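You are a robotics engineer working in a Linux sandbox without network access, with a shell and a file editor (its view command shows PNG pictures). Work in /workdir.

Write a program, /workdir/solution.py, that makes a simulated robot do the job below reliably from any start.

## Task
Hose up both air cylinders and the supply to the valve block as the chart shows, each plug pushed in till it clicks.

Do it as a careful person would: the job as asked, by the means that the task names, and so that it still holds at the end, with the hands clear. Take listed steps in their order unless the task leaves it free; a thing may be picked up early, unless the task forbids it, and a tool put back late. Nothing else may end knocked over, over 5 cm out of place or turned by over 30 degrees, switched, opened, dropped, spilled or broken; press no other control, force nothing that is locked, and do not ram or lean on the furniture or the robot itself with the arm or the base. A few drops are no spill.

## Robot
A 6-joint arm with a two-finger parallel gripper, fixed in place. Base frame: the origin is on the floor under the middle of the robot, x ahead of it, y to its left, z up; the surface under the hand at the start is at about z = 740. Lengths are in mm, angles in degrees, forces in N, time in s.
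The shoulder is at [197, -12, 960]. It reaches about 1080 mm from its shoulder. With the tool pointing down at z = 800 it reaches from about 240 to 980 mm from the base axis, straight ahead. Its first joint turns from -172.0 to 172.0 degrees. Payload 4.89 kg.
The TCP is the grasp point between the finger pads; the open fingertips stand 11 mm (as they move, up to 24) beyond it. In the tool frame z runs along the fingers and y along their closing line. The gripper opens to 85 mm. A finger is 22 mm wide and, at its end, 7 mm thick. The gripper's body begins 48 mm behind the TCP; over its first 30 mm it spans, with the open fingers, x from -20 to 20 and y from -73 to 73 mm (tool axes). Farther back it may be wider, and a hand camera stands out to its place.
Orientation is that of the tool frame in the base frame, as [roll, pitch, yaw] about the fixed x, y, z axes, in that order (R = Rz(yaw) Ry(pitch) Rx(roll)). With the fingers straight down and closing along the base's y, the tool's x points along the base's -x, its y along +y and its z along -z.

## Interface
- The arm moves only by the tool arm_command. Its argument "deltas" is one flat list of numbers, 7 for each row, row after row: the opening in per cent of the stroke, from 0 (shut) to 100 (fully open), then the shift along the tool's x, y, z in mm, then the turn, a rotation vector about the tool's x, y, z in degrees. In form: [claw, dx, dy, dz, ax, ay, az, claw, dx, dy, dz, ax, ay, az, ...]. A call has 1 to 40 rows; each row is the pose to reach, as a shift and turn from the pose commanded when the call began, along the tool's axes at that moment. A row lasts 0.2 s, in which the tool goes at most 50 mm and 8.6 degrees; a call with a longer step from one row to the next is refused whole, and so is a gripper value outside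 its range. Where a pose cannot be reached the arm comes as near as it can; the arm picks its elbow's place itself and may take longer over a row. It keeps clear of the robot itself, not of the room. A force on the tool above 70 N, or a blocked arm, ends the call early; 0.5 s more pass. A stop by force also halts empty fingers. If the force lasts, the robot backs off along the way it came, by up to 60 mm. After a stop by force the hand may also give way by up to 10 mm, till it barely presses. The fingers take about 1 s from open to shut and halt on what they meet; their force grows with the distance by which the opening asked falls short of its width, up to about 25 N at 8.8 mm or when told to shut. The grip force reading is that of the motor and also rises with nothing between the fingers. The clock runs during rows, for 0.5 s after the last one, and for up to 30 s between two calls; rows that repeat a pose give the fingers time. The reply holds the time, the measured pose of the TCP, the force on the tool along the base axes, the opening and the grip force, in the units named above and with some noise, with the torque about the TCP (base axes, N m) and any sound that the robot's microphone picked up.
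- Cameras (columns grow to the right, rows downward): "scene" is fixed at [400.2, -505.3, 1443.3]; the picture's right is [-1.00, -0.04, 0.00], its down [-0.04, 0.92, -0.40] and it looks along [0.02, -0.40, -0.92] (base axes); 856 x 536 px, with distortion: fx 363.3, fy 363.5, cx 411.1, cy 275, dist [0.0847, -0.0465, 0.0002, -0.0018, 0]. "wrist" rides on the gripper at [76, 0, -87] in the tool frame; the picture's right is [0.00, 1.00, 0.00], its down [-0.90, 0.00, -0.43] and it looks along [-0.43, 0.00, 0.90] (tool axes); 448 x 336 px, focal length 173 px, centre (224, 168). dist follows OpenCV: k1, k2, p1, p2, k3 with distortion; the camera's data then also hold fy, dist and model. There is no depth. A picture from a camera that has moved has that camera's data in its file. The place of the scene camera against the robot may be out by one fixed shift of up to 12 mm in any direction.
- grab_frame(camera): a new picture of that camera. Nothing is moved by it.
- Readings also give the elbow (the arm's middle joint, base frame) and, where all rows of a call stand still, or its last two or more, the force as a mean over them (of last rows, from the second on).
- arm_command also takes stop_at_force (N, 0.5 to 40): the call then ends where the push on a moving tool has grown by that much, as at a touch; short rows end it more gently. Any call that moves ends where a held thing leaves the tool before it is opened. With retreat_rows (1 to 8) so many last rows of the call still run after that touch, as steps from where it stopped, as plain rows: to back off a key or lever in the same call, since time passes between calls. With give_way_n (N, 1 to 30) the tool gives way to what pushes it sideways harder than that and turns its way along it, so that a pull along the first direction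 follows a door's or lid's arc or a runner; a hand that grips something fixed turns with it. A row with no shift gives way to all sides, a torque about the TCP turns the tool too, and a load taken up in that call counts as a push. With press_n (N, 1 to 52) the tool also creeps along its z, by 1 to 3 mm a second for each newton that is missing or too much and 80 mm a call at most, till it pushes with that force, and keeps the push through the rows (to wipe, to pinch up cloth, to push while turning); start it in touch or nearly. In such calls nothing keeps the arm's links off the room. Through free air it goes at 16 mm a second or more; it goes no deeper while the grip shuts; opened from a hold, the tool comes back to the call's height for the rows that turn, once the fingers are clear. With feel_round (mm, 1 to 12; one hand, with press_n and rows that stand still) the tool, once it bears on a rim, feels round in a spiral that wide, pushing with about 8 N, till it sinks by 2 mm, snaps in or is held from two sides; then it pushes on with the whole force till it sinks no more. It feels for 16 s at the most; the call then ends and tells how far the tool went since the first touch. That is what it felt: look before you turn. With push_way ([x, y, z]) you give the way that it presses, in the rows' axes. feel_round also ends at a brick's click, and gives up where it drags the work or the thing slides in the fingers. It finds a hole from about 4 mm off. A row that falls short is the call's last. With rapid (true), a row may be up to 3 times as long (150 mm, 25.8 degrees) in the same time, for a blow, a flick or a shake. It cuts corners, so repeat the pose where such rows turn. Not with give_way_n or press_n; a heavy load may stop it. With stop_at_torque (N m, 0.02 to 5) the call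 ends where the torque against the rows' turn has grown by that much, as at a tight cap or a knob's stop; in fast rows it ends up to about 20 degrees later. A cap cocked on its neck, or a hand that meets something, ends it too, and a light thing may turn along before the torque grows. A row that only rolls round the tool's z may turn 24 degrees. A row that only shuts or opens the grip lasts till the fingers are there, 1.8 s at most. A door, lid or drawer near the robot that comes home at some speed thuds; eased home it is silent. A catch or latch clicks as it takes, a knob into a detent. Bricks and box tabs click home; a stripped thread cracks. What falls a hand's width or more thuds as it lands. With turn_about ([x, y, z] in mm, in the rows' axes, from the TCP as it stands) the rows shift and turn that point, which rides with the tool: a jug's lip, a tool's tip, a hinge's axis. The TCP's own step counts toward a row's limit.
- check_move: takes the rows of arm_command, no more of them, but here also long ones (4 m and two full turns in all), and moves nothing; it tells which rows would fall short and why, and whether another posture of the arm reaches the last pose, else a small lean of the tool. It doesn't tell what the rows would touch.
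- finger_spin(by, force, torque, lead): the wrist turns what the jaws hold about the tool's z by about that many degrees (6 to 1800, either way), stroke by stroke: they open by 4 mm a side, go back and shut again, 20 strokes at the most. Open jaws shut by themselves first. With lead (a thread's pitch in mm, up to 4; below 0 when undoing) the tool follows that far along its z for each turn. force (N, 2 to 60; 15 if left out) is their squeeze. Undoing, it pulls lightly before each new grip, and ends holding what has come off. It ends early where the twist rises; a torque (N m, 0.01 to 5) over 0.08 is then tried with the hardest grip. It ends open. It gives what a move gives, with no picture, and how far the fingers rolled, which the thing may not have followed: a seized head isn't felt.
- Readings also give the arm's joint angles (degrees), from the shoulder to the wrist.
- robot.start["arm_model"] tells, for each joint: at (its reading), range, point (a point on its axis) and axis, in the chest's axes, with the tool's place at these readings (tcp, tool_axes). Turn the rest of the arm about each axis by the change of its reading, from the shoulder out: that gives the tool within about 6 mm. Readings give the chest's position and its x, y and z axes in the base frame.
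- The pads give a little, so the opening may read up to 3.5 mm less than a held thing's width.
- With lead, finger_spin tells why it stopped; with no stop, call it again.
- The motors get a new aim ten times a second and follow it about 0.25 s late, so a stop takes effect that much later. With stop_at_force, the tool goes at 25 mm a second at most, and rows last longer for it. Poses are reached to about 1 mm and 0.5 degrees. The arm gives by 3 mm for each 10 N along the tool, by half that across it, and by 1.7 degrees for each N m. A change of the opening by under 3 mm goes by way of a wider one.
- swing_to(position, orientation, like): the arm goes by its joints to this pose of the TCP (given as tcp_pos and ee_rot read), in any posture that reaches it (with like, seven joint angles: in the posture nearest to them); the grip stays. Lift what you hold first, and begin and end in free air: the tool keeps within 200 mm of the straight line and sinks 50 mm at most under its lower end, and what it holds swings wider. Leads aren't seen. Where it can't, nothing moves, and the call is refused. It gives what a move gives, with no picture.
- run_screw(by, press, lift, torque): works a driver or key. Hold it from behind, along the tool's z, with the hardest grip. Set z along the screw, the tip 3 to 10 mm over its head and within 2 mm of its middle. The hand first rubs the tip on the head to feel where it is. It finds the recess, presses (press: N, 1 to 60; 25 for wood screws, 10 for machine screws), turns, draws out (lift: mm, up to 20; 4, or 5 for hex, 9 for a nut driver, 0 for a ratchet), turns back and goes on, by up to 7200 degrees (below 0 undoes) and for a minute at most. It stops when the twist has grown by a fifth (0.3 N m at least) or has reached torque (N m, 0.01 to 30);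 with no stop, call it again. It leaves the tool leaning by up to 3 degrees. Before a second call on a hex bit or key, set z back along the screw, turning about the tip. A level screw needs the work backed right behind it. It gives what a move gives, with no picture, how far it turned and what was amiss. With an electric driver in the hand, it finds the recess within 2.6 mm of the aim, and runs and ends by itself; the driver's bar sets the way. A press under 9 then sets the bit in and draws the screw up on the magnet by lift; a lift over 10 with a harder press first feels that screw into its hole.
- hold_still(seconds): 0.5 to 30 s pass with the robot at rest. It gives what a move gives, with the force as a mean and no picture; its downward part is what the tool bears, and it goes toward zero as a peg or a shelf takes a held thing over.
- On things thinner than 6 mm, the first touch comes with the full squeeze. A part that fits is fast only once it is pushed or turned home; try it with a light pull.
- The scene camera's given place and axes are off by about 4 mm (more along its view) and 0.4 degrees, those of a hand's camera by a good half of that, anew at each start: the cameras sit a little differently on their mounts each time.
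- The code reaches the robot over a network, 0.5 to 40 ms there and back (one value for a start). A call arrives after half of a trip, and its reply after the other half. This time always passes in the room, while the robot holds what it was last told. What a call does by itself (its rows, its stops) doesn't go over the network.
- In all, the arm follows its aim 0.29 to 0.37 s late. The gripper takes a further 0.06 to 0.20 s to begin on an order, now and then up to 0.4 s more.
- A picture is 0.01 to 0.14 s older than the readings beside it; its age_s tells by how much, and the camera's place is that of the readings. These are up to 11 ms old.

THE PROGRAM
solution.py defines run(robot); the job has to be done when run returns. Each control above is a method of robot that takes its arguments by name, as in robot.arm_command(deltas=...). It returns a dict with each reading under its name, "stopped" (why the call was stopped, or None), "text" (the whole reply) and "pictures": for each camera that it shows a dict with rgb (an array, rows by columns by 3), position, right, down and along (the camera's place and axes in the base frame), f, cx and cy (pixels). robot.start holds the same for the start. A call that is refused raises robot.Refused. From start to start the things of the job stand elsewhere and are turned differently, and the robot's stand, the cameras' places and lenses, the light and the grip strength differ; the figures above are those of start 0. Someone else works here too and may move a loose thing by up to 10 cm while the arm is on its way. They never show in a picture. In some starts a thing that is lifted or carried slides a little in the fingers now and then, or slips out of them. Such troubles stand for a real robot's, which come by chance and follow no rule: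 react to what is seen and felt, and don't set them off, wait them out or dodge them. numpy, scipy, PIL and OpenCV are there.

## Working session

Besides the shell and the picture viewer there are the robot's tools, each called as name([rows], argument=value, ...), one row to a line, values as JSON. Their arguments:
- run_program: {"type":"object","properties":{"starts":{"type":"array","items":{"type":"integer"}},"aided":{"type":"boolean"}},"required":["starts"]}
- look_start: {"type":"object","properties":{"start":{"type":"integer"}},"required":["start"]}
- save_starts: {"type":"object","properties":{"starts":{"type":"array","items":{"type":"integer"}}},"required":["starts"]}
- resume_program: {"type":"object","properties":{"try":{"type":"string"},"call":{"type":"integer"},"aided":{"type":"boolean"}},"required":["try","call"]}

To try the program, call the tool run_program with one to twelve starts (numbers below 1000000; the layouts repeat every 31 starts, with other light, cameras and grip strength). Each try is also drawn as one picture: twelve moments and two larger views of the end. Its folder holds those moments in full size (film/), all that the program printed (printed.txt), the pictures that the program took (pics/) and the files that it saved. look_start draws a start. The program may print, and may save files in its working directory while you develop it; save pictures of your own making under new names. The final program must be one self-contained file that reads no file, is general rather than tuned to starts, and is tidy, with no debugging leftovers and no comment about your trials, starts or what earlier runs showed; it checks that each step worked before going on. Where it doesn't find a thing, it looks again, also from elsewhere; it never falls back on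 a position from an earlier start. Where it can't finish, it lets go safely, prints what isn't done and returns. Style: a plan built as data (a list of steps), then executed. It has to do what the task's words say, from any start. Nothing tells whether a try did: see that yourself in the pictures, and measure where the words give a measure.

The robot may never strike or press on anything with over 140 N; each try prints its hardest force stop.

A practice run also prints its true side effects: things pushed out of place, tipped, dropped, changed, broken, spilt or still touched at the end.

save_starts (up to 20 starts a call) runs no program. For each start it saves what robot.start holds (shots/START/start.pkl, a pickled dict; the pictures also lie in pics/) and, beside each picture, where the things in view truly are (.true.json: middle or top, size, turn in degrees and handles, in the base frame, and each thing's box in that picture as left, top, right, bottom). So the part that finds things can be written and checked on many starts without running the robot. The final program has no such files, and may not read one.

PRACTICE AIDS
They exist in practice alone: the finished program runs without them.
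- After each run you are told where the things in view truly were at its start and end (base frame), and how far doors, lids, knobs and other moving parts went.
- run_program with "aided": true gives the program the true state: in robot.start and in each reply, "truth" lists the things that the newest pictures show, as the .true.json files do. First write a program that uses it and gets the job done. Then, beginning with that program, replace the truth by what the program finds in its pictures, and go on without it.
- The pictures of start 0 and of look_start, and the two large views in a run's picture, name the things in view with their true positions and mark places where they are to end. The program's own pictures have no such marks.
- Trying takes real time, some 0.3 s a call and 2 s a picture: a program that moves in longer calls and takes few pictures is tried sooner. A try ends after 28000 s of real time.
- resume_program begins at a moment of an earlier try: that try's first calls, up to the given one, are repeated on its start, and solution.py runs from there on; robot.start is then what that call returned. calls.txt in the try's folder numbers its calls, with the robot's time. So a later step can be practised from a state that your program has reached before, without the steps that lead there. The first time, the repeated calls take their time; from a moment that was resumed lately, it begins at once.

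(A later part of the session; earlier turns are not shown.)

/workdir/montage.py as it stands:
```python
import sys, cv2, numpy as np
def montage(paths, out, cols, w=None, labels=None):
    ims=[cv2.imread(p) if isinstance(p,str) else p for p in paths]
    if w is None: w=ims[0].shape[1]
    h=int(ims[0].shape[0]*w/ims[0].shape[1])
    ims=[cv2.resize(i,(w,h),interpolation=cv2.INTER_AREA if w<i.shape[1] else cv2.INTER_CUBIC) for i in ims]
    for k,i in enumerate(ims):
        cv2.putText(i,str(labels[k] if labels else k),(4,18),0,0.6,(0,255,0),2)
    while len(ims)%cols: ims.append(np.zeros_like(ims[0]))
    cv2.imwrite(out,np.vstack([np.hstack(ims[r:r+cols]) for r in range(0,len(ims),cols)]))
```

View /workdir/v/a.png

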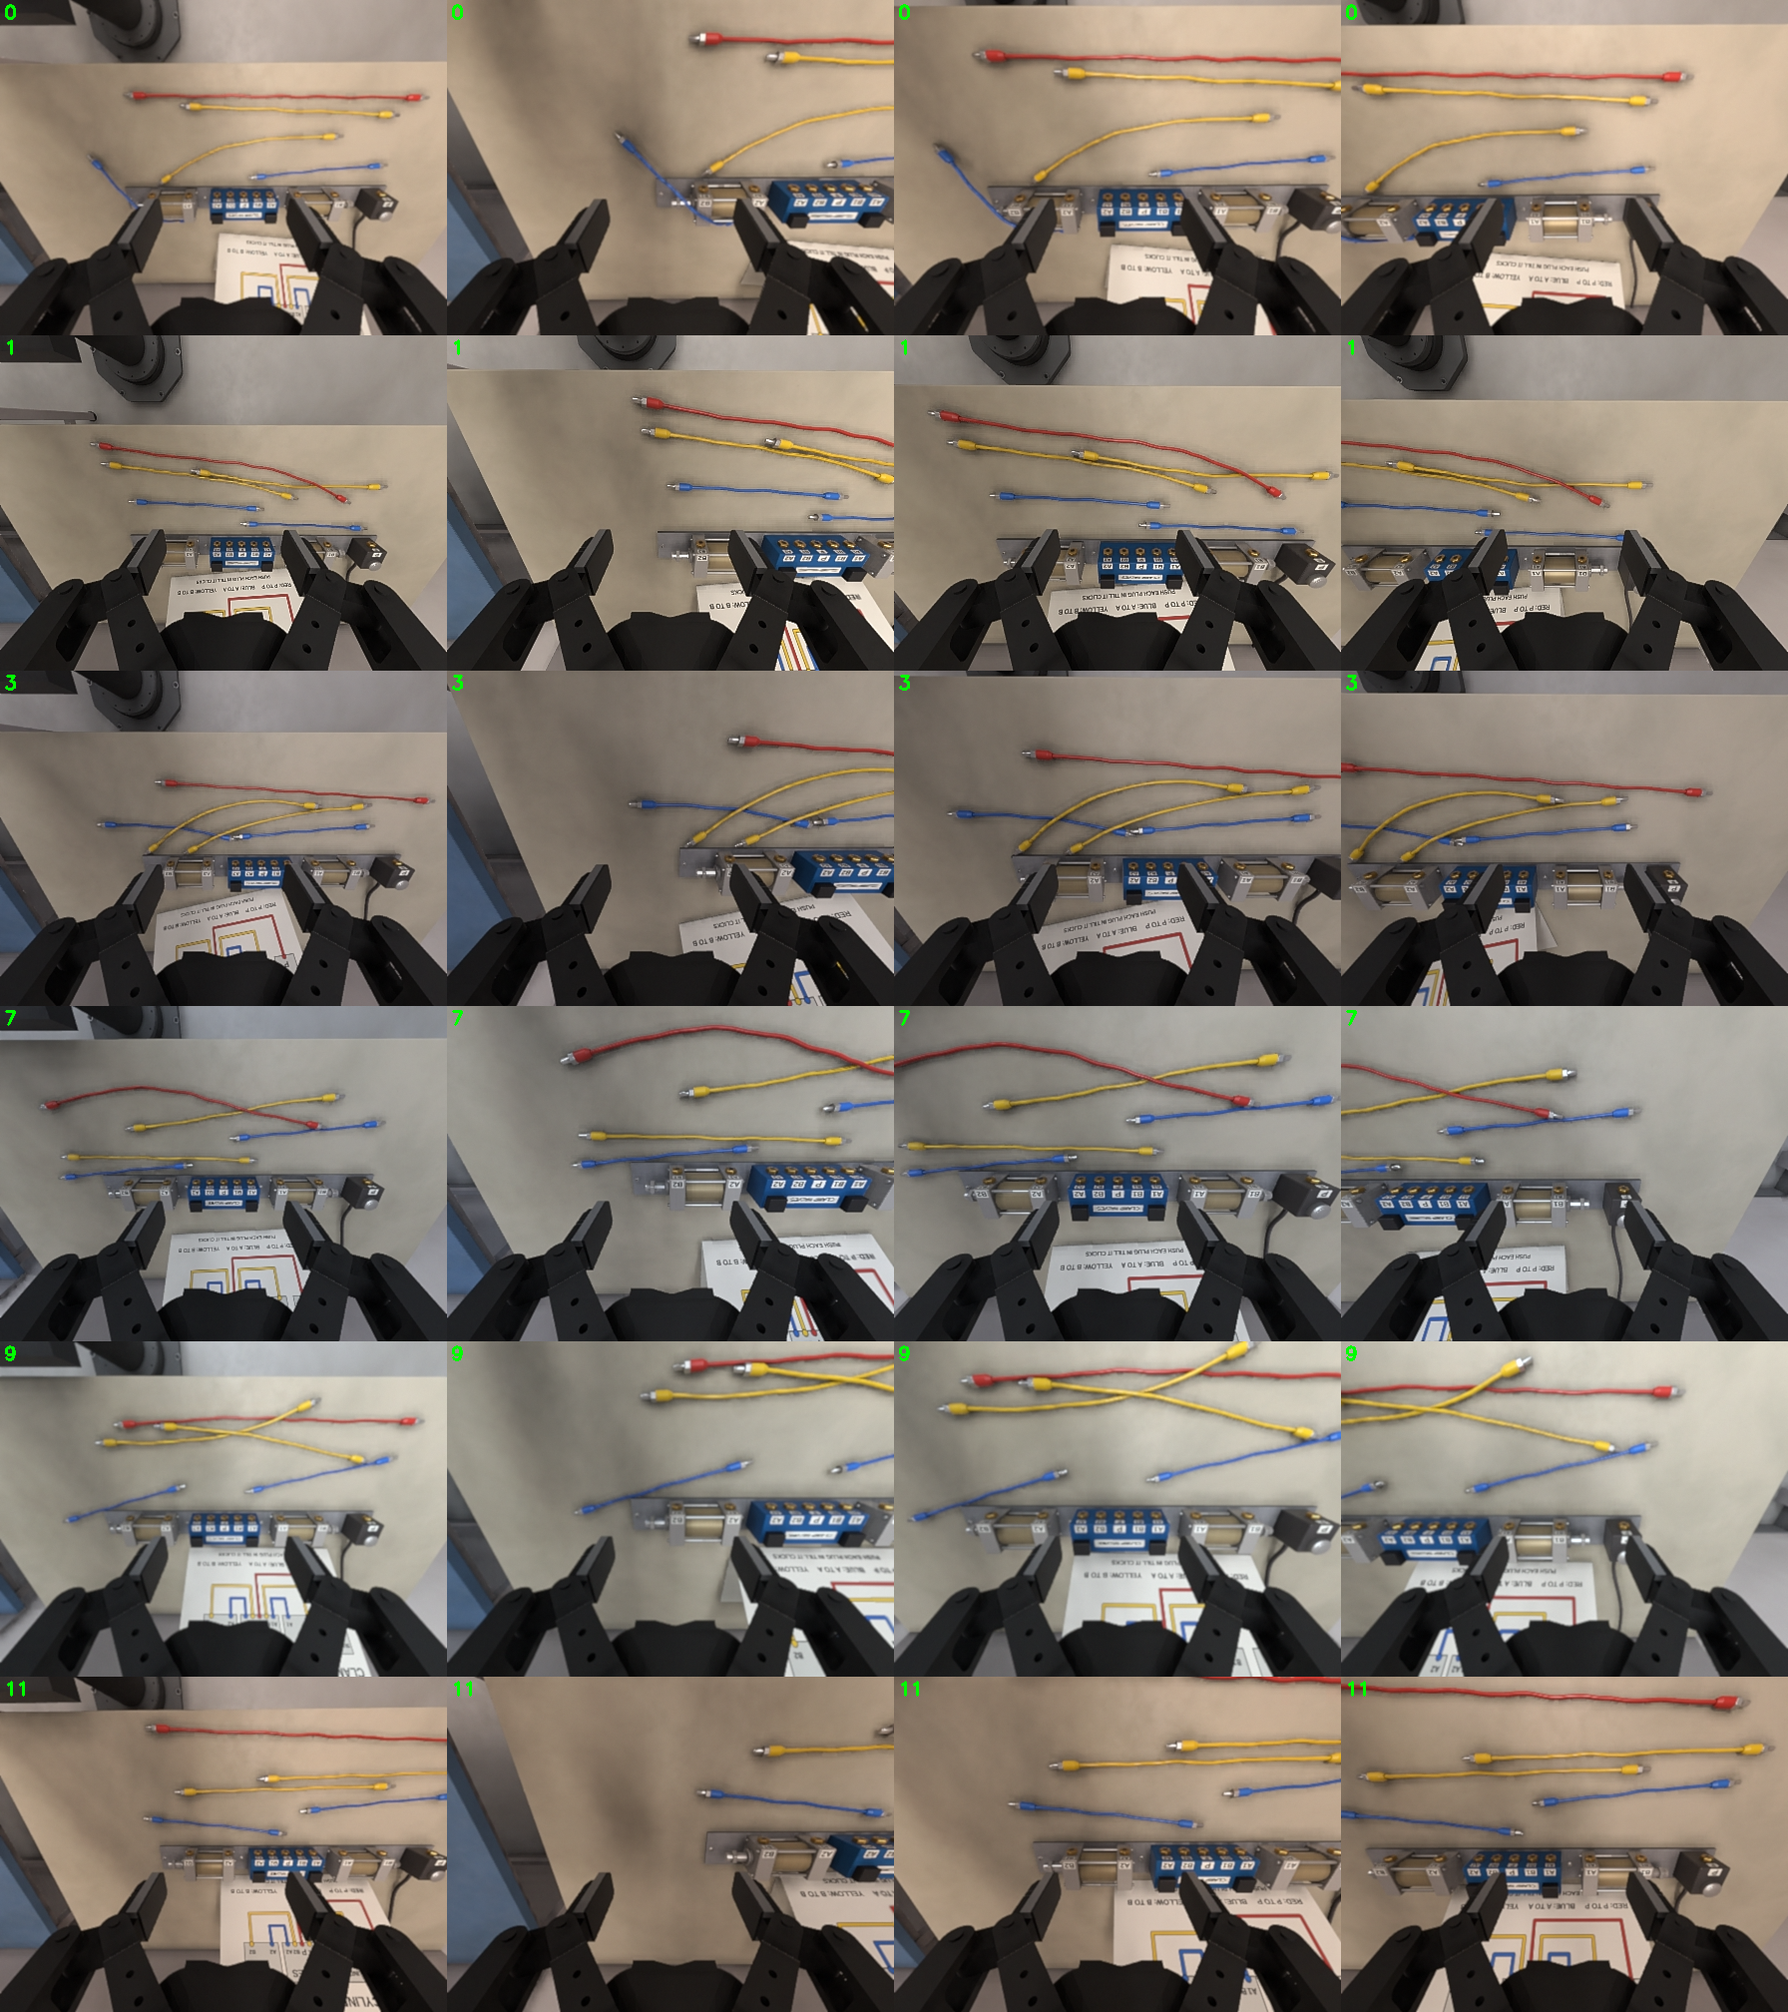

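```bash
cd /workdir; python3 - <<'E'
import pickle,numpy as np,cv2
np.set_printoptions(precision=2,suppress=True,linewidth=170)
import json
def proj(p,X):
    v=X-p['position'];z=v@p['along'];return np.array([p['cx']+p['f']*(v@p['right'])/z,p['cy']+p['f']*(v@p['down'])/z])
rows=[]
for s in [0,1,2,3,4,5,6,7,8,9,11,13]:
    p=pickle.load(open(f'runs/006_start{s}/a2.pkl','rb'))['pictures']['wrist']
    im=p['rgb'].astype(float)
    t=np.median(im[40:170].reshape(-1,3),0); n=im/t
    R,G,B=n[...,0],n[...,1],n[...,2]
    out=[t]
    for f in ((R-G),(np.minimum(R,G)-B),(B-R)):
        f=f.copy(); f[185:]=0
        m=f>0.7*np.percentile(f,99.9); out.append(np.median(n[m],0))
    print(s,*out, 'noise',np.std((im-cv2.GaussianBlur(im,(0,0),2))[60:80,20:60],axis=(0,1)))
    mx=n.max(2)+0.15
    rows.append(np.clip(np.dstack([(B-np.maximum(R,G*.5+R*.5))/mx,(np.minimum(R,G)-B)/mx-np.maximum(R-G,0)/mx,(R-np.maximum(G,B))/mx])*400,0,255).astype(np.uint8)[:260])
from montage import *
montage(rows,'v/a.png',3,660)
E
```

```text
0 [176. 150. 123.] [1.04 0.47 0.48] [1.31 1.23 0.6 ] [0.52 0.71 1.2 ] noise [0.73 0.73 0.71]
1 [156. 141. 121.] [0.97 0.42 0.41] [1.33 1.21 0.55] [0.39 0.58 1.04] noise [11.16 11.25 11.25]
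2 [161. 142. 122.] [1.01 0.44 0.44] [1.31 1.19 0.57] [0.43 0.67 1.2 ] noise [1.23 1.2  1.23]
3 [130. 117. 104.] [1.07 0.47 0.48] [1.41 1.28 0.59] [0.46 0.7  1.24] noise [0.76 0.76 0.78]
4 [167. 154. 138.] [1.01 0.47 0.47] [1.35 1.23 0.57] [0.45 0.7  1.25] noise [0.91 0.9  0.89]
5 [160. 150. 135.] [1.07 0.44 0.44] [1.39 1.23 0.52] [0.44 0.65 1.14] noise [9.73 9.36 9.98]
6 [163. 148. 129.] [1.04 0.5  0.49] [1.36 1.23 0.54] [0.45 0.67 1.16] noise [0.78 0.77 0.78]
7 [133. 130. 122.] [1.04 0.45 0.47] [1.38 1.22 0.54] [0.45 0.72 1.3 ] noise [1.15 1.09 1.08]
8 [178. 171. 159.] [1.07 0.44 0.46] [1.37 1.25 0.57] [0.42 0.67 1.19] noise [0.92 0.95 0.95]
9 [161. 156. 141.] [1.12 0.49 0.5 ] [1.39 1.22 0.53] [0.53 0.74 1.26] noise [7.19 7.04 7.64]
11 [148. 128. 106.] [1.22 0.44 0.45] [1.46 1.31 0.59] [0.47 0.72 1.29] noise [0.74 0.74 0.73]
13 [169. 154. 143.] [0.95 0.48 0.48] [1.24 1.1  0.49] [0.41 0.6  1.03] noise [0.77 0.76 0.76]
```

View /workdir/v/a.png

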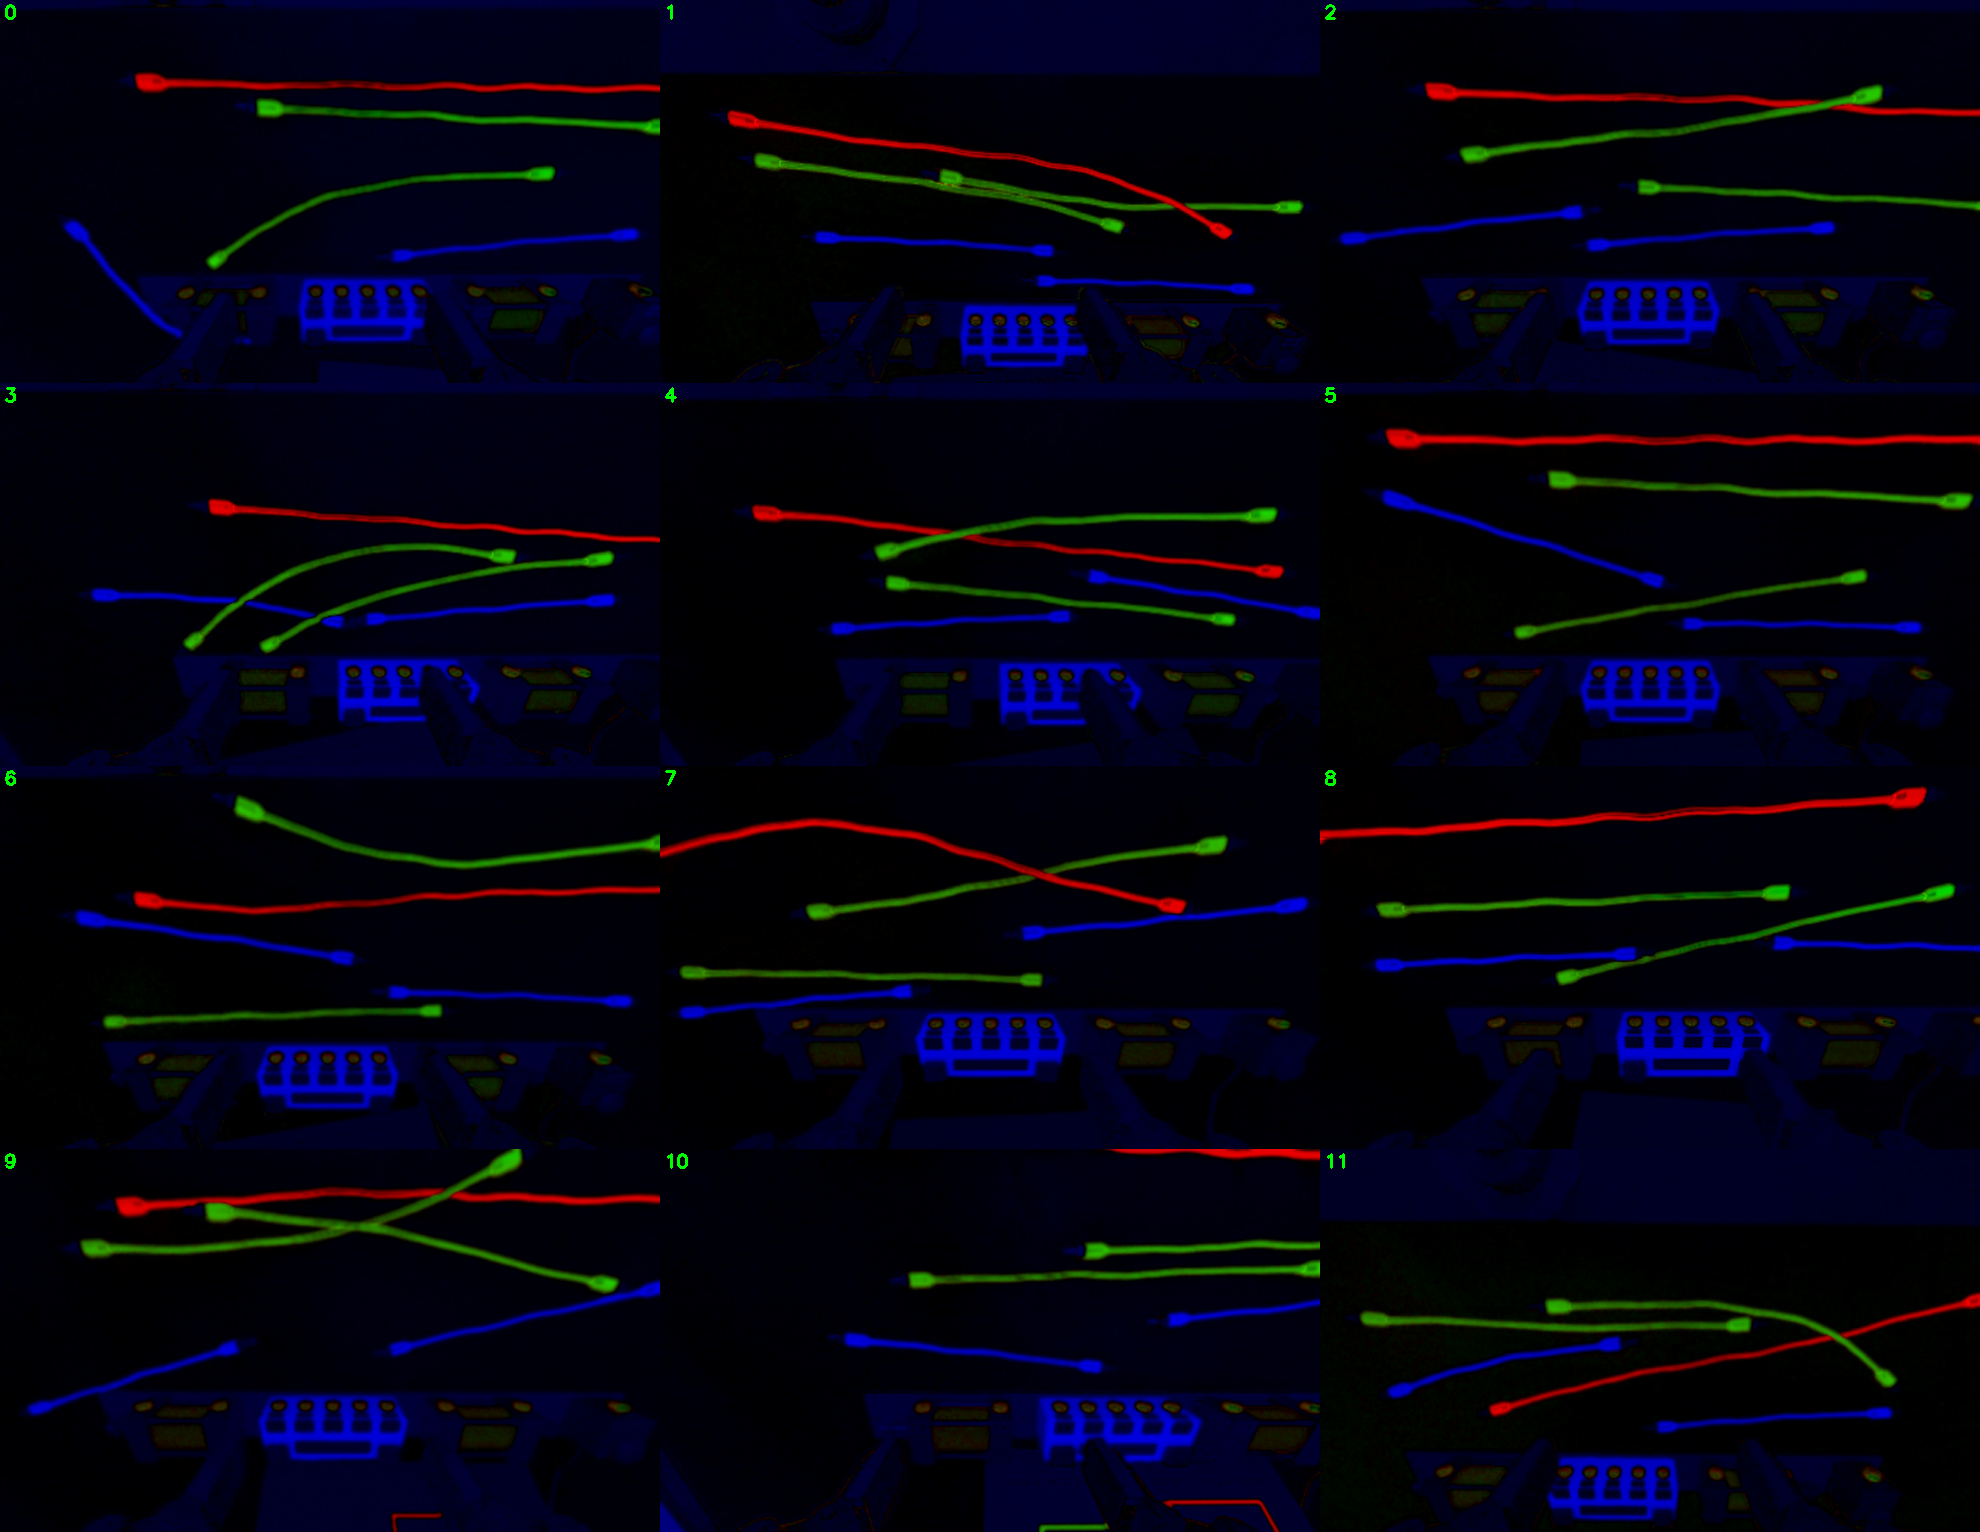

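```bash
cd /workdir; mkdir -p src; cat > src/a_geom.py <<'E'
"""Hose up two air cylinders and the supply to a valve block, guided by the wrist camera."""
import itertools
from dataclasses import dataclass

import cv2
import numpy as np
from scipy import ndimage
from scipy.optimize import least_squares, minimize
from scipy.spatial import cKDTree
from scipy.spatial.transform import Rotation

# The rail's frame: origin in the bore of the valve block's middle port, x along the rail
# toward the supply, y out of the ports, z up. Lengths are in mm, angles in degrees.
PORTS = {
    "supply P": 360.0, "cylinder B1": 238.0, "cylinder A1": 142.0,
    "valve A1": 68.0, "valve B1": 34.0, "valve P": 0.0, "valve B2": -34.0, "valve A2": -68.0,
    "cylinder A2": -142.0, "cylinder B2": -238.0,
}
PORT_HEIGHT = 47.0      # of the bores over the table
BORE_RADIUS = 4.7
TABLE_Z = 740.0         # nominal; the true height comes from the rail's fit
UP = np.array([0.0, 0.0, 1.0])


# ------------------------------------------------------------------ geometry

def unit(v):
    v = np.asarray(v, float)
    return v / np.maximum(np.linalg.norm(v, axis=-1, keepdims=True), 1e-9)


def turn(axis, degrees):
    return Rotation.from_rotvec(unit(axis) * degrees, degrees=True).as_matrix()


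def rotvec(matrix):
    return Rotation.from_matrix(matrix).as_rotvec(degrees=True)


def wrap(degrees):
    return (degrees + 180.0) % 360.0 - 180.0


def heading(v):
    return float(np.degrees(np.arctan2(v[1], v[0])))


def level(degrees):
    return np.array([np.cos(np.radians(degrees)), np.sin(np.radians(degrees)), 0.0])


def tool_axes(yaw, pitch=0.0, roll=0.0):
    """Fingers down and the camera's side toward `yaw`; then rolled about the tool's x and
    pitched about its y. A positive pitch lowers the camera and turns its view toward level."""
    x = level(yaw)
    down = np.column_stack([x, np.cross(-UP, x), -UP])
    return down @ turn([1, 0, 0], roll) @ turn([0, 1, 0], -pitch)


def sample(image, pixels):
    """Bilinear lookup of an image at an array of (column, row) places."""
    flat = np.ascontiguousarray(pixels, np.float32).reshape(-1, 2)
    count = len(flat)
    flat = np.concatenate([flat, np.zeros((-count % 1024, 2), np.float32)]).reshape(-1, 1024, 2)
    values = cv2.remap(image, flat, None, cv2.INTER_LINEAR, borderMode=cv2.BORDER_CONSTANT)
    return values.reshape((-1,) + image.shape[2:])[:count].reshape(pixels.shape[:-1] + image.shape[2:])


@dataclass
class Rail:
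    origin: np.ndarray
    yaw: float

    @property
    def axes(self):
        return turn(UP, self.yaw)

    @property
    def table(self):
        return self.origin[2] - PORT_HEIGHT

    def world(self, local):
        return self.origin + np.asarray(local, float) @ self.axes.T

    def local(self, world):
        return (np.asarray(world, float) - self.origin) @ self.axes

    def port(self, name):
        return self.world([PORTS[name], 0.0, 0.0])


# ------------------------------------------------------------------ pictures

COLOURS = ("red", "yellow", "blue")


def gripper_mask(shape, gap):
    """The part of a wrist picture that the gripper may cover at this opening."""
    share = gap / 85.0
    inner, top = 2 + 52 * share, 176 + 12 * share ** 2
    half = [(inner, top), (inner + 28, top), (inner + 58, top + 56), (224, 290 - 10 * share),
            (224, 336), (0, 336), (0, 280), (inner + 12 * share, 280), (inner, top + 34)]
    mask = np.zeros(shape, np.uint8)
    for side in (-1, 1):
        cv2.fillPoly(mask, [np.int32([(224 + side * x, y) for x, y in half])], 1)
    return mask > 0


class View:
    """A wrist picture with the camera's pose and how much each pixel shows of each hose colour."""

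    def __init__(self, picture, gap, mount, white=None):
        self.given_place = np.array(picture["position"], float)
        self.given_axes = np.column_stack([picture["right"], picture["down"], picture["along"]])
        self.focal = float(picture["f"])
        self.centre = np.array([picture["cx"], picture["cy"]]) - 0.5
        self.set_mount(mount)
        rgb = np.asarray(picture["rgb"], np.float32)
        self.clear = np.float32(~gripper_mask(rgb.shape[:2], gap))
        backdrop = rgb[self.clear > 0]
        self.white = np.median(backdrop, 0) if white is None else white
        self.rgb = np.float32(rgb / self.white)
        self.rgb /= np.median(backdrop[:, 1]) / self.white[1]
        r, g, b = cv2.split(self.rgb)
        light = self.rgb.max(2) + 0.15
        self.tint = {
            "red": np.clip((r - np.maximum(g, b) - 1.5 * np.maximum(g - b, 0)) / light / 0.48, 0, 1),
            "yellow": np.clip((np.minimum(r, g) - b - 0.7 * np.maximum(r - g, 0)) / light / 0.36, 0, 1),
            "blue": np.clip(((b - r) / light - 0.08) / 0.42, 0, 1),
        }
        self.brass = np.clip((r - b) / light / 0.3, 0, 1)

    def set_mount(self, mount):
        """`mount` is the camera's true shift and turn from its given pose, in its own axes."""
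        self.place = self.given_place + self.given_axes @ mount[:3]
        self.axes = self.given_axes @ Rotation.from_rotvec(mount[3:6], degrees=True).as_matrix()

    def project(self, points):
        v = (np.asarray(points) - self.place) @ self.axes
        return self.centre + self.focal * v[..., :2] / np.maximum(v[..., 2:], 1e-3)

    def sees(self, points):
        return sample(self.clear, self.project(points)) > 0.99

    def on_plane(self, pixels, z):
        flat = (np.asarray(pixels, float) - self.centre) / self.focal
        rays = np.concatenate([flat, np.ones_like(flat[..., :1])], -1) @ self.axes.T
        return self.place + rays * ((z - self.place[2]) / np.minimum(rays[..., 2:], -1e-3))

E
cat > src/b_rail.py <<'E'

# ------------------------------------------------------------------ the rail

def rail_score(view, origins, yaw):
    """How well brass nuts, and blue paint between the middle ones, fit a rail at each origin."""
    axes = turn(UP, yaw)
    nuts = np.array([[x, -2.0, 0.0] for x in PORTS.values()])
    paint = np.array([[x, -7.0, z] for x in (-85, -51, -17, 17, 51, 85) for z in (0, -25)])
    beyond = np.array([[x, -7.0, 0.0] for x in (-108, 108, -125, 125)])

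    def mean(image, local):
        return sample(image * view.clear, view.project(origins[:, None] + local @ axes.T)).mean(1)

    blue = view.tint["blue"]
    return mean(view.brass, nuts) + mean(blue, paint) - mean(blue, nuts[3:8]) - mean(blue, beyond)


def find_rail(view):
    """The rail's rough pose from one picture taken from its front, or None."""
    blue = np.uint8((view.tint["blue"] > 0.5) & (view.clear > 0))
    solid = cv2.morphologyEx(blue, cv2.MORPH_CLOSE, np.ones((7, 7), np.uint8))
    solid = cv2.morphologyEx(solid, cv2.MORPH_OPEN, np.ones((11, 11), np.uint8))
    count, labels = cv2.connectedComponents(solid)
    best_score, best = 0.8, None
    for label in range(1, count):
        spots = view.on_plane(np.argwhere(labels == label)[:, ::-1], TABLE_Z + PORT_HEIGHT)
        (x, y), size, _ = cv2.minAreaRect(np.float32(spots[:, :2]))
        if not 90 < max(size) < 330:
            continue
        rail, score = Rail(np.array([x, y, TABLE_Z + PORT_HEIGHT]), heading(view.axes[:, 0])), 0.0
        for reach, step, swing in ((90, 4.0, 30), (6, 1.0, 3)):
            span = np.arange(-reach, reach + step / 2, step)
            origins = rail.origin + np.array([[a, b, 0] for a in span for b in span])
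            for yaw in rail.yaw + np.linspace(-swing, swing, 25):
                scores = rail_score(view, origins, yaw)
                if scores.max() > score:
                    rail, score = Rail(origins[scores.argmax()], yaw), scores.max()
        if score > best_score:
            best_score, best = score, rail
    return best


def peak(response):
    """Row and column of an array's inner maximum, to a fraction of a cell; None at the border."""
    i, j = np.unravel_index(response.argmax(), response.shape)
    if min(i, j) == 0 or i == len(response) - 1 or j == response.shape[1] - 1:
        return None
    lines = (response[i - 1:i + 2, j], response[i, j - 1:j + 2])
    return np.array([i, j]) + [(a - c) / (2 * (a - 2 * b + c) - 1e-12) for a, b, c in lines]


def find_bore(view, rail, name, reach):
    """Pixel of a port's dark bore, sought within `reach` of where it should be; or None."""
    port = rail.port(name)
    sight = view.place - port
    if np.linalg.norm(sight) > 260 or unit(sight) @ rail.axes[:, 1] < 0.5:
        return None
    cell, rim = 0.4, 19
    span = np.arange(-rim - int(reach / cell), rim + int(reach / cell) + 1) * cell
    along, up = np.meshgrid(span, span)
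    face = port + along[..., None] * rail.axes[:, 0] + up[..., None] * UP
    red = sample(np.ascontiguousarray(view.rgb[..., 0]), view.project(face))
    radius = np.hypot(*np.mgrid[-rim:rim + 1, -rim:rim + 1]) * cell
    disc = np.clip((BORE_RADIUS - radius) / cell + 0.5, 0, 1)
    ring = np.clip((rim * cell - radius) / cell, 0, 1) - disc
    inside, around = (cv2.matchTemplate(red, np.float32(k / k.sum()), cv2.TM_CCORR) for k in (disc, ring))
    contrast = (around - inside) / (around + inside + 0.05)
    at = peak(cv2.GaussianBlur(contrast, (0, 0), 1.0))
    if at is None or contrast.max() < 0.08:
        return None
    up, along = (at + rim) * cell + span[0]
    bore = port + along * rail.axes[:, 0] + up * UP
    circle = np.array([np.cos(a) * rail.axes[:, 0] + np.sin(a) * UP for a in np.radians(range(0, 360, 30))])
    nut = view.project(bore + 7.5 * circle)
    if sample(view.brass, nut).min() < 0.3 or not view.sees(bore + 7.5 * circle).all():
        return None
    return view.project(bore)


def calibrate(views, rail):
    """Fit the rail's pose and the camera's mount to the bores seen in several views.
    Returns the rail, the mount and the misfit of each bore in pixels."""
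    state = np.r_[np.zeros(6), rail.origin, rail.yaw]
    spread = np.r_[[2.0] * 3, [0.3] * 3]

    def misfits(state, bores):
        for view in views:
            view.set_mount(state[:6])
        fitted = Rail(state[6:9], state[9])
        return np.array([view.project(fitted.port(name)) - pixel for view, name, pixel in bores])

    bores = []
    for reach in (11.0, 4.0, 2.0):
        rail = Rail(state[6:9], state[9])
        bores = [(view, name, find_bore(view, rail, name, reach)) for view in views for name in PORTS]
        bores = [bore for bore in bores if bore[2] is not None]
        if len(bores) < 6:
            return rail, state[:6], np.zeros(0)
        state = least_squares(lambda s: np.r_[misfits(s, bores).ravel(), 0.1 * s[:6] / spread],
                              state, loss="soft_l1", f_scale=0.25).x
        misfits(state, bores)
    return Rail(state[6:9], state[9]), state[:6], np.linalg.norm(misfits(state, bores), axis=1)

E
cat > build.py <<'E'
import sys,glob
def build(parts,out):
    open(out,'w').write(''.join(open(p).read() for p in parts))
if __name__=='__main__':
    build(sorted(glob.glob('src/*.py'))+sys.argv[1:],'solution.py')
    build(sorted(glob.glob('src/*.py')),'lib.py')
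E
python3 build.py; cat > dev/t1.py <<'E'
import sys; sys.path.insert(0,'.')
from lib import *
import pickle,time
np.set_printoptions(precision=2,suppress=True,linewidth=170)
for s in [0,1,2,3,4,5,6,7,8,9,11,13]:
    out=[]
    for n in ('a0','a1','a2','a3'):
        v=View(pickle.load(open(f'runs/006_start{s}/{n}.pkl','rb'))['pictures']['wrist'],85,np.zeros(6))
        t=time.time(); r=find_rail(v)
        out.append('None' if r is None else '%s %.1f s%.2f'%(r.origin[:2].round(),r.yaw,rail_score(v,r.origin[None],r.yaw)[0]))
    print(s,out,'%.2f'%(time.time()-t))
V=[View(pickle.load(open(f'runs/004_start10/{n}.pkl','rb'))['pictures']['wrist'],85,np.zeros(6)) for n in 'a0 b0 b1 b2 b3 b4 b5 c0 c1'.split()]
r=find_rail(V[0]);print(r)
r,m,e=calibrate(V[1:],r);print(r,m,e)
E
python3 dev/t1.py
```

```text
0 ['[ 500. -581.] 0.7 s1.66', '[ 505. -578.] 0.5 s1.14', '[ 500. -583.] 0.0 s1.68', 'None'] 0.00
1 ['[ 499. -629.] -0.1 s1.70', '[ 499. -629.] -0.5 s1.58', '[ 503. -632.] 0.0 s1.51', 'None'] 0.00
2 ['[ 450. -582.] -0.5 s1.79', 'None', '[ 450. -582.] -0.7 s1.78', 'None'] 0.00
3 ['[ 551. -576.] 0.0 s1.51', '[ 546. -573.] 0.1 s1.14', '[ 546. -577.] 0.8 s1.13', 'None'] 0.00
4 ['[ 549. -580.] 0.2 s1.52', '[ 549. -578.] -0.5 s1.09', 'None', 'None'] 0.00
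5 ['[ 455. -575.] -0.0 s1.64', '[ 450. -573.] 0.1 s1.63', 'None', 'None'] 0.00
6 ['[ 449. -582.] 0.8 s1.74', 'None', 'None', 'None'] 0.00
7 ['[ 450. -529.] 0.4 s1.81', 'None', 'None', 'None'] 0.00
8 ['[ 500. -525.] -0.6 s1.80', '[ 491. -523.] 0.2 s1.04', 'None', 'None'] 0.00
9 ['[ 452. -530.] 0.2 s1.72', 'None', 'None', 'None'] 0.00
11 ['None', 'None', 'None', 'None'] 0.00
13 ['[ 397. -632.] 0.6 s1.74', 'None', 'None', '[ 391. -631.] 0.7 s1.55'] 0.10
Rail(origin=array([ 403.36, -580.17,  787.  ]), yaw=np.float64(-0.4963703334512525))
Rail(origin=array([ 403.05, -576.9 ,  786.88]), yaw=np.float64(0.04871420031773397)) [-0.5   0.39  2.22 -0.01  0.04  0.04] [0.19 0.25 0.08 0.12 0.22 0.37 0.03 0.1  0.12 0.22 0.15 0.04 0.05 0.04 0.15 0.14 0.14 0.14]
```

```bash
cd /workdir; python3 - <<'E'
s=open('src/b_rail.py').read()
a=s.index('    blue = np.uint8((view.tint'); b=s.index('        for reach, step, swing')
s=s[:a]+'''    cell, z = 5.0, TABLE_Z + PORT_HEIGHT
    span = np.arange(-600, 600, cell)
    plane = np.stack(np.broadcast_arrays(view.place[0] + span[:, None], view.place[1] + span, z), -1)
    blue = sample(view.tint["blue"] * view.clear, view.project(plane))
    patch = ndimage.gaussian_filter(blue, 25 / cell) - ndimage.gaussian_filter(blue, 90 / cell)
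    tops = np.argwhere((patch == ndimage.maximum_filter(patch, 21)) & (patch > 0.15))
    best_score, best = 1.3, None
    for top in sorted(map(tuple, tops), key=lambda at: -patch[at])[:4]:
        rail, score = Rail(plane[top], heading(view.axes[:, 0])), 0.0
'''+s[b:]
s=s.replace("((90, 4.0, 30), (6, 1.0, 3))","((80, 4.0, 30), (6, 1.0, 3))")
open('src/b_rail.py','w').write(s)
E
cat > src/d_arm.py <<'E'

# ------------------------------------------------------------------ the arm

@dataclass
class Pose:
    """A place of the TCP with the angles of `tool_axes`; yaw is not wrapped."""
    place: np.ndarray
    yaw: float
    pitch: float = 0.0
    roll: float = 0.0

    @property
    def axes(self):
        return tool_axes(self.yaw, self.pitch, self.roll)

    @property
    def angles(self):
        return np.array([self.yaw, self.pitch, self.roll])

    def shifted(self, by):
        return Pose(self.place + by, *self.angles)

    def toward(self, other, share):
        return Pose(self.place + share * (other.place - self.place),
                    *(self.angles + share * (other.angles - self.angles)))


class Arm:
    """Moves the tool through poses given in the base frame and keeps the newest readings."""
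    WRIST, FOREARM_END, SIDESTEP, STRETCH = 242.0, 99.7, 133.3, 800.0

    def __init__(self, robot):
        self.robot = robot
        self.reading = robot.start
        self.claw = 100.0
        self.hub = np.add(robot.start["arm_model"]["point"][0], robot.start["chest position"])

    @property
    def pose(self):
        turned = Rotation.from_euler("xyz", self.reading["ee_rot"], degrees=True)
        yaw, roll, pitch = (turned * Rotation.from_euler("x", 180, degrees=True)).as_euler("ZXY", degrees=True)
        joints = self.reading["joint angles"]
        rough = 180.0 + joints[0] - joints[-1]
        return Pose(np.array(self.reading["tcp_pos"], float), rough + wrap(yaw - rough), pitch, roll)

    @property
    def gap(self):
        return self.reading["finger_gap"]

    @property
    def force(self):
        return np.array(self.reading.get("mean force", self.reading["force"]), float)

    def reaches(self, pose):
        """Whether the arm gets to a pose with its elbow bent and its last joint inside its range."""
        axes = pose.axes
        wrist = pose.place - self.WRIST * axes[:, 2] - self.hub
        radius = np.hypot(*wrist[:2])
        if radius < 280:
            return False
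        swing = heading(wrist) - np.degrees(np.arcsin(self.SIDESTEP / radius))
        across = level(swing + 90)
        link = unit(np.cross(across, axes[:, 2]))
        forearm_end = wrist + self.FOREARM_END * link - self.SIDESTEP * across
        spin = np.degrees(np.arctan2(link @ axes[:, 1], link @ axes[:, 0]))
        rough = 180.0 + swing - pose.yaw
        return np.linalg.norm(forearm_end) < self.STRETCH and abs(rough + wrap(-spin - rough)) < 168

    def send(self, rows, **options):
        self.reading = self.robot.arm_command(deltas=[float(v) for row in rows for v in row], **options)
        return not self.reading["stopped"]

    def move(self, *goals, speed=200.0, spin=38.0, rest=0, **options):
        """Go through the poses at this many mm and degrees a second. False if stopped on the way."""
        steps, last = [], self.pose
        for goal in goals:
            time = max(np.linalg.norm(goal.place - last.place) / speed,
                       np.linalg.norm(goal.angles - last.angles) / spin)
            count = max(1, int(np.ceil(time / 0.2)))
            steps += [last.toward(goal, k / count) for k in range(1, count + 1)]
            last = goal
        steps += [last] * rest
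        start = self.pose
        for first in range(0, len(steps), 40):
            axes, batch = start.axes, steps[first:first + 40]
            rows = [[self.claw, *((step.place - start.place) @ axes), *rotvec(axes.T @ step.axes)]
                    for step in batch]
            if not self.send(rows, **options):
                return False
            start = batch[-1]
        return True

    def settle(self, goal, within=0.5, tries=4):
        """Take out what is left of the error after a move through free air."""
        for _ in range(tries):
            now = self.pose
            if np.linalg.norm(now.place - goal.place) < within and np.abs(now.angles - goal.angles).max() < 0.5:
                return
            self.move(now.toward(goal, 0.8), speed=30.0)

    def nudge(self, by, speed=25.0, rest=0, **options):
        """Shift the commanded pose, whatever the tool bears. False if stopped."""
        shift = np.asarray(by, float) @ self.pose.axes
        count = int(np.clip(np.ceil(np.linalg.norm(shift) / speed / 0.2), 1, 40 - rest))
        shares = [k / count for k in range(1, count + 1)] + [1.0] * rest
        return self.send([[self.claw, *(share * shift), 0, 0, 0] for share in shares], **options)

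    def open_to(self, gap):
        self.claw = float(np.clip(gap / 85.0 * 100.0, 0.0, 100.0))
        self.nudge(np.zeros(3))

E
cat > dev/dbg.py <<'E'

import pickle, os
np.set_printoptions(precision=1, suppress=True, linewidth=170)
KNOWN=['clock','tcp_pos','ee_rot','force','moment','finger_gap','grasp_force','joint angles','elbow',"joints allow a turn about the tool's z of",'chest position','chest axes','mean force']
def say(a,tag,rail=None):
    L=a.reading; p=a.pose
    print(tag,p.place if rail is None else rail.local(p.place),p.angles,'F',a.force,'M',L['moment'],'gap',L['finger_gap'],L['grasp_force'],'t',L['clock'],L['stopped'],[x for x in L['text'].split('\n') if x.split(':')[0] not in KNOWN])
def shot(a,name,cam='wrist'):
    r=a.robot.grab_frame(camera=cam); r['reading']={k:v for k,v in a.reading.items() if k!='pictures'}
    pickle.dump(r,open(name+'.pkl','wb'))
    return r['pictures'][cam]
E
cat > dev/x2.py <<'E'
def run(robot):
    a=Arm(robot); m=np.zeros(6)
    a.move(Pose(np.array([450,-400,1080.]),90),rest=1); v=View(shot(a,'a0'),85,m)
    rail=find_rail(v); print(rail); V=[]
    for i,(p,yaw,pitch) in enumerate([((-170,75,75),90,25),((-60,60,60),30,10),((0,50,55),90,0),((60,60,60),150,10),((0,90,60),90,35),((190,75,75),90,25),((300,70,75),115,20)]):
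        g=Pose(rail.world(p),yaw+rail.yaw,pitch); print(a.reaches(g)); a.move(g,rest=2); say(a,'v',rail)
        V.append(View(shot(a,'c%d'%i),85,m,v.white))
    rail,m,e=calibrate(V,rail); print(rail,m.round(2).tolist(),len(e),np.median(e),e.max())
    print(a.reading.keys())
    u=level(-5); g=Pose(np.array([479,-488,rail.table+25])+u*11,-5)
    a.move(Pose(rail.world([0,120,120]),60),g.shifted([0,0,50])); a.open_to(28); a.move(g,speed=50); a.settle(g); say(a,'grasp'); a.open_to(0); say(a,'shut')
    h=a.pose.place[2]-rail.table-7.5
    pre=Pose(rail.world([68,42,h]),90+rail.yaw)
    a.move(g.shifted([0,0,60]),pre.shifted([0,25,20]),pre,speed=100,spin=30); a.settle(pre); say(a,'pre',rail); shot(a,'p0')
    for k in range(20):
        a.nudge([0,-1.5,0],rest=2); say(a,'in',rail)
        if a.force[1]>28: break
    shot(a,'p1')
    for k in range(5):
        a.nudge([0,2.5,0],rest=2); say(a,'out',rail)
        if a.force[1]<-6: break
    a.open_to(26); say(a,'open',rail); shot(a,'p2')
    a.move(a.pose.shifted([0,0,80])); shot(a,'p3'); shot(a,'s','scene')
E
python3 build.py dev/dbg.py dev/x2.py; python3 dev/t1.py
```

```text
0 ['[ 500. -581.] 0.7 s1.66', 'None', '[ 500. -582.] 0.5 s1.68', 'None'] 0.09
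1 ['[ 499. -629.] -0.1 s1.70', '[ 498. -629.] -0.5 s1.58', '[ 503. -632.] 0.0 s1.51', 'None'] 0.15
2 ['[ 450. -582.] -0.7 s1.79', '[ 454. -580.] 0.3 s1.55', '[ 450. -582.] -0.7 s1.78', '[ 444. -582.] 0.6 s1.53'] 0.17
3 ['[ 550. -576.] 0.3 s1.51', 'None', 'None', '[ 550. -578.] -0.4 s1.42'] 0.34
4 ['[ 549. -580.] 0.5 s1.53', 'None', 'None', '[ 549. -580.] 0.1 s1.39'] 0.32
5 ['[ 454. -575.] 0.2 s1.65', '[ 450. -574.] 0.3 s1.63', '[ 450. -578.] 0.6 s1.72', '[ 454. -574.] 0.3 s1.43'] 0.10
6 ['[ 450. -582.] 0.5 s1.74', '[ 454. -578.] -0.4 s1.53', '[ 451. -581.] -0.7 s1.74', '[ 444. -580.] 0.3 s1.48'] 0.10
7 ['[ 450. -529.] 0.4 s1.81', 'None', '[ 449. -529.] 0.2 s1.85', '[ 451. -528.] 0.0 s1.63'] 0.19
8 ['[ 500. -525.] -0.6 s1.80', 'None', '[ 501. -525.] -0.6 s1.73', '[ 497. -524.] -0.3 s1.64'] 0.11
9 ['[ 452. -530.] 0.2 s1.72', 'None', '[ 453. -531.] -0.6 s1.75', '[ 452. -529.] 0.2 s1.58'] 0.19
11 ['[ 607. -527.] 0.4 s1.67', 'None', '[ 606. -526.] 0.5 s1.58', '[ 603. -528.] 0.5 s1.81'] 0.18
13 ['[ 398. -632.] 0.3 s1.75', 'None', '[ 393. -633.] -0.1 s1.53', '[ 392. -630.] 0.7 s1.54'] 0.10
Rail(origin=array([ 403. , -579.3,  787. ]), yaw=np.float64(0.5036296665487475))
Rail(origin=array([ 403.05, -576.9 ,  786.87]), yaw=np.float64(0.04874348813643909)) [-0.5   0.39  2.22 -0.01  0.04  0.04] [0.19 0.25 0.09 0.12 0.22 0.37 0.03 0.09 0.12 0.22 0.15 0.04 0.05 0.04 0.14 0.14 0.14 0.14]
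```

run_program(starts=[10])

```text
start 10: the program ran to its end; ended at 74 s after 58 calls; force stops 0; side effects: none; picture: runs/007_start10/film.png
truly, at the start (base frame, mm): red air hose middle [507.0, -353.0, 743.0]; red hose plug middle [820.0, -392.0, 747.0], turned -5.0 degrees; red hose plug middle [194.0, -314.0, 747.0], turned -5.0 degrees; yellow air hose middle [464.0, -520.0, 744.0]; yellow hose plug middle [694.0, -524.0, 747.0], turned -1.0 degrees; yellow hose plug middle [235.0, -511.0, 747.0], turned 2.0 degrees; yellow air hose middle [293.0, -438.0, 744.0]; yellow hose plug middle [523.0, -447.0, 747.0], turned 4.0 degrees; yellow hose plug middle [64.0, -430.0, 747.0], turned 1.0 degrees; blue air hose middle [638.0, -482.0, 744.0]; blue hose plug middle [797.0, -461.0, 747.0], turned 11.0 degrees; blue hose plug middle [479.0, -488.0, 747.0], turned -5.0 degrees; blue air hose middle [161.0, -483.0, 744.0]; blue hose plug middle [320.0, -496.0, 747.0], turned -6.0 degrees; blue hose plug middle [1.0, -469.0, 747.0], turned -4.0 degrees; hose chart middle [380.0, -776.0, 873.0], turned 180.0 degrees
truly, at the end (base frame, mm): red air hose middle [507.0, -353.0, 743.0]; red hose plug middle [820.0, -392.0, 747.0], turned -6.0 degrees; yellow air hose middle [464.0, -520.0, 744.0]; yellow hose plug middle [694.0, -524.0, 747.0], turned -1.0 degrees; yellow hose plug middle [235.0, -511.0, 747.0], turned 2.0 degrees; yellow air hose middle [293.0, -438.0, 744.0]; yellow hose plug middle [523.0, -447.0, 747.0], turned 4.0 degrees; yellow hose plug middle [64.0, -430.0, 747.0], turned 1.0 degrees; blue air hose middle [543.0, -445.0, 762.0]; blue hose plug middle [683.0, -387.0, 748.0], turned -73.0 degrees;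 blue hose plug middle [468.0, -566.0, 787.0], turned 134.0 degrees; blue air hose middle [161.0, -483.0, 744.0]; blue hose plug middle [320.0, -496.0, 747.0], turned -6.0 degrees; blue hose plug middle [1.0, -469.0, 747.0], turned -4.0 degrees; hose chart middle [380.0, -776.0, 873.0], turned 180.0 degrees
 14.7 40.8 t 43.9 None []
in [67.9 36.1 17.9] [90.   0.  -0.2] F [ 0.4  0.1 -0.2] M [0.0, -0.02, 0.0] gap 14.7 40.6 t 45.1 None []
in [67.9 34.5 17.5] [90.   0.  -0.2] F [ 0.1 -0.1 -0.2] M [-0.02, 0.02, -0.06] gap 14.7 40.4 t 46.4 None []
in [67.2 33.6 17.4] [90.1  0.  -0.3] F [ 1.5  0.9 -0.8] M [0.02, -0.03, 0.07] gap 14.7 40.8 t 47.6 None []
in [67.4 32.1 17.5] [90.  -0.2 -0.2] F [ 0.5  2.4 -2.6] M [0.1, -0.02, 0.0] gap 14.7 40.2 t 48.8 None []
in [67.2 31.2 17.3] [90.1 -0.1 -0.3] F [ 2.1  4.5 -0.6] M [0.07, -0.01, 0.07] gap 14.7 40.5 t 50.0 None []
in [67.4 29.7 17.3] [90.  -0.2 -0.2] F [ 0.5  3.5 -2.8] M [0.13, -0.02, 0.01] gap 14.7 40.4 t 51.3 None []
in [67.5 27.9 17.4] [90.1 -0.1 -0.3] F [ 2.   3.3 -1.4] M [0.06, -0.07, 0.05] gap 14.7 41.3 t 52.5 None []
in [67.3 27.  17.4] [90.  -0.3 -0.2] F [ 0.1  4.7 -2. ] M [0.17, -0.01, 0.0] gap 14.7 41.0 t 53.7 None []
in [67.4 26.1 17.6] [90.  -0.4 -0.2] F [-0.1  6.8 -1.6] M [0.16, 0.0, -0.03] gap 14.7 41.1 t 54.9 None []
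in [67.4 25.6 17.6] [90.  -0.5 -0.1] F [ 0.   8.8 -1.2] M [0.18, 0.02, -0.01] gap 14.7 41.0 t 56.1 None []
in [67.3 24.7 17.7] [90.2 -0.6 -0.2] F [ 1.8 12.1 -0.2] M [0.17, -0.04, 0.06] gap 14.7 41.0 t 57.4 None []
in [67.4 22.7 17.4] [90.  -0.4 -0.2] F [ 0.2 10.2  1. ] M [0.08, 0.0, -0.01] gap 14.7 40.5 t 58.6 None []
in [67.2 20.4 17.5] [90.  -0.4 -0.1] F [-0.7 10.2  1.2] M [0.12, 0.03, 0.03] gap 14.7 41.0 t 59.8 None ['heard: snap']
in [67.2 20.3 17.6] [90.  -0.6 -0.1] F [-1.1 15.6  0.6] M [0.16, 0.04, -0.05] gap 14.7 41.1 t 61.0 None []
in [67.2 20.3 17.6] [90.  -0.6 -0.1] F [-1.3 16.1  1. ] M [0.13, 0.01, -0.02] gap 14.7 40.8 t 62.2 None []
in [67.4 20.1 17.5] [89.9 -0.8  0.1] F [-4.4 22.3  3.5] M [0.27, 0.07, -0.08] gap 14.7 40.4 t 63.5 None []
in [67.3 20.  17.5] [90. -1.  0.] F [-2.7 24.8  2.5] M [0.28, 0.07, -0.08] gap 14.7 40.5 t 64.7 None []
out [67.2 20.  17.4] [90.1 -0.8 -0.1] F [ 0.3 17.2  0.3] M [0.33, -0.06, -0.02] gap 14.7 40.7 t 66.0 None []
out [67.2 20.1 17.3] [90.1 -0.7  0. ] F [ 0.3 10.  -0.8] M [0.22, -0.01, -0.03] gap 14.7 40.9 t 67.2 None []
out [67.2 20.2 17.2] [90.1 -0.4 -0.1] F [ 0.6  3.7 -1.8] M [0.19, -0.03, -0.02] gap 14.7 40.4 t 68.4 None []
out [67.2 20.4 17. ] [90.1  0.  -0.1] F [ 1.9 -4.5 -4.2] M [0.06, -0.02, 0.01] gap 14.7 40.7 t 69.6 None []
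out [67.1 22.2 17.2] [90.1  0.2 -0.2] F [ 2.2 -9.7 -6.7] M [0.06, -0.03, 0.05] gap 14.7 41.0 t 70.8 None []
open [67.2 22.1 17.2] [90.1  0.2 -0.2] F [ 0.2  0.4 -0.1] M [-0.01, 0.01, -0.01] gap 25.9 0.1 t 72.5 None []
```

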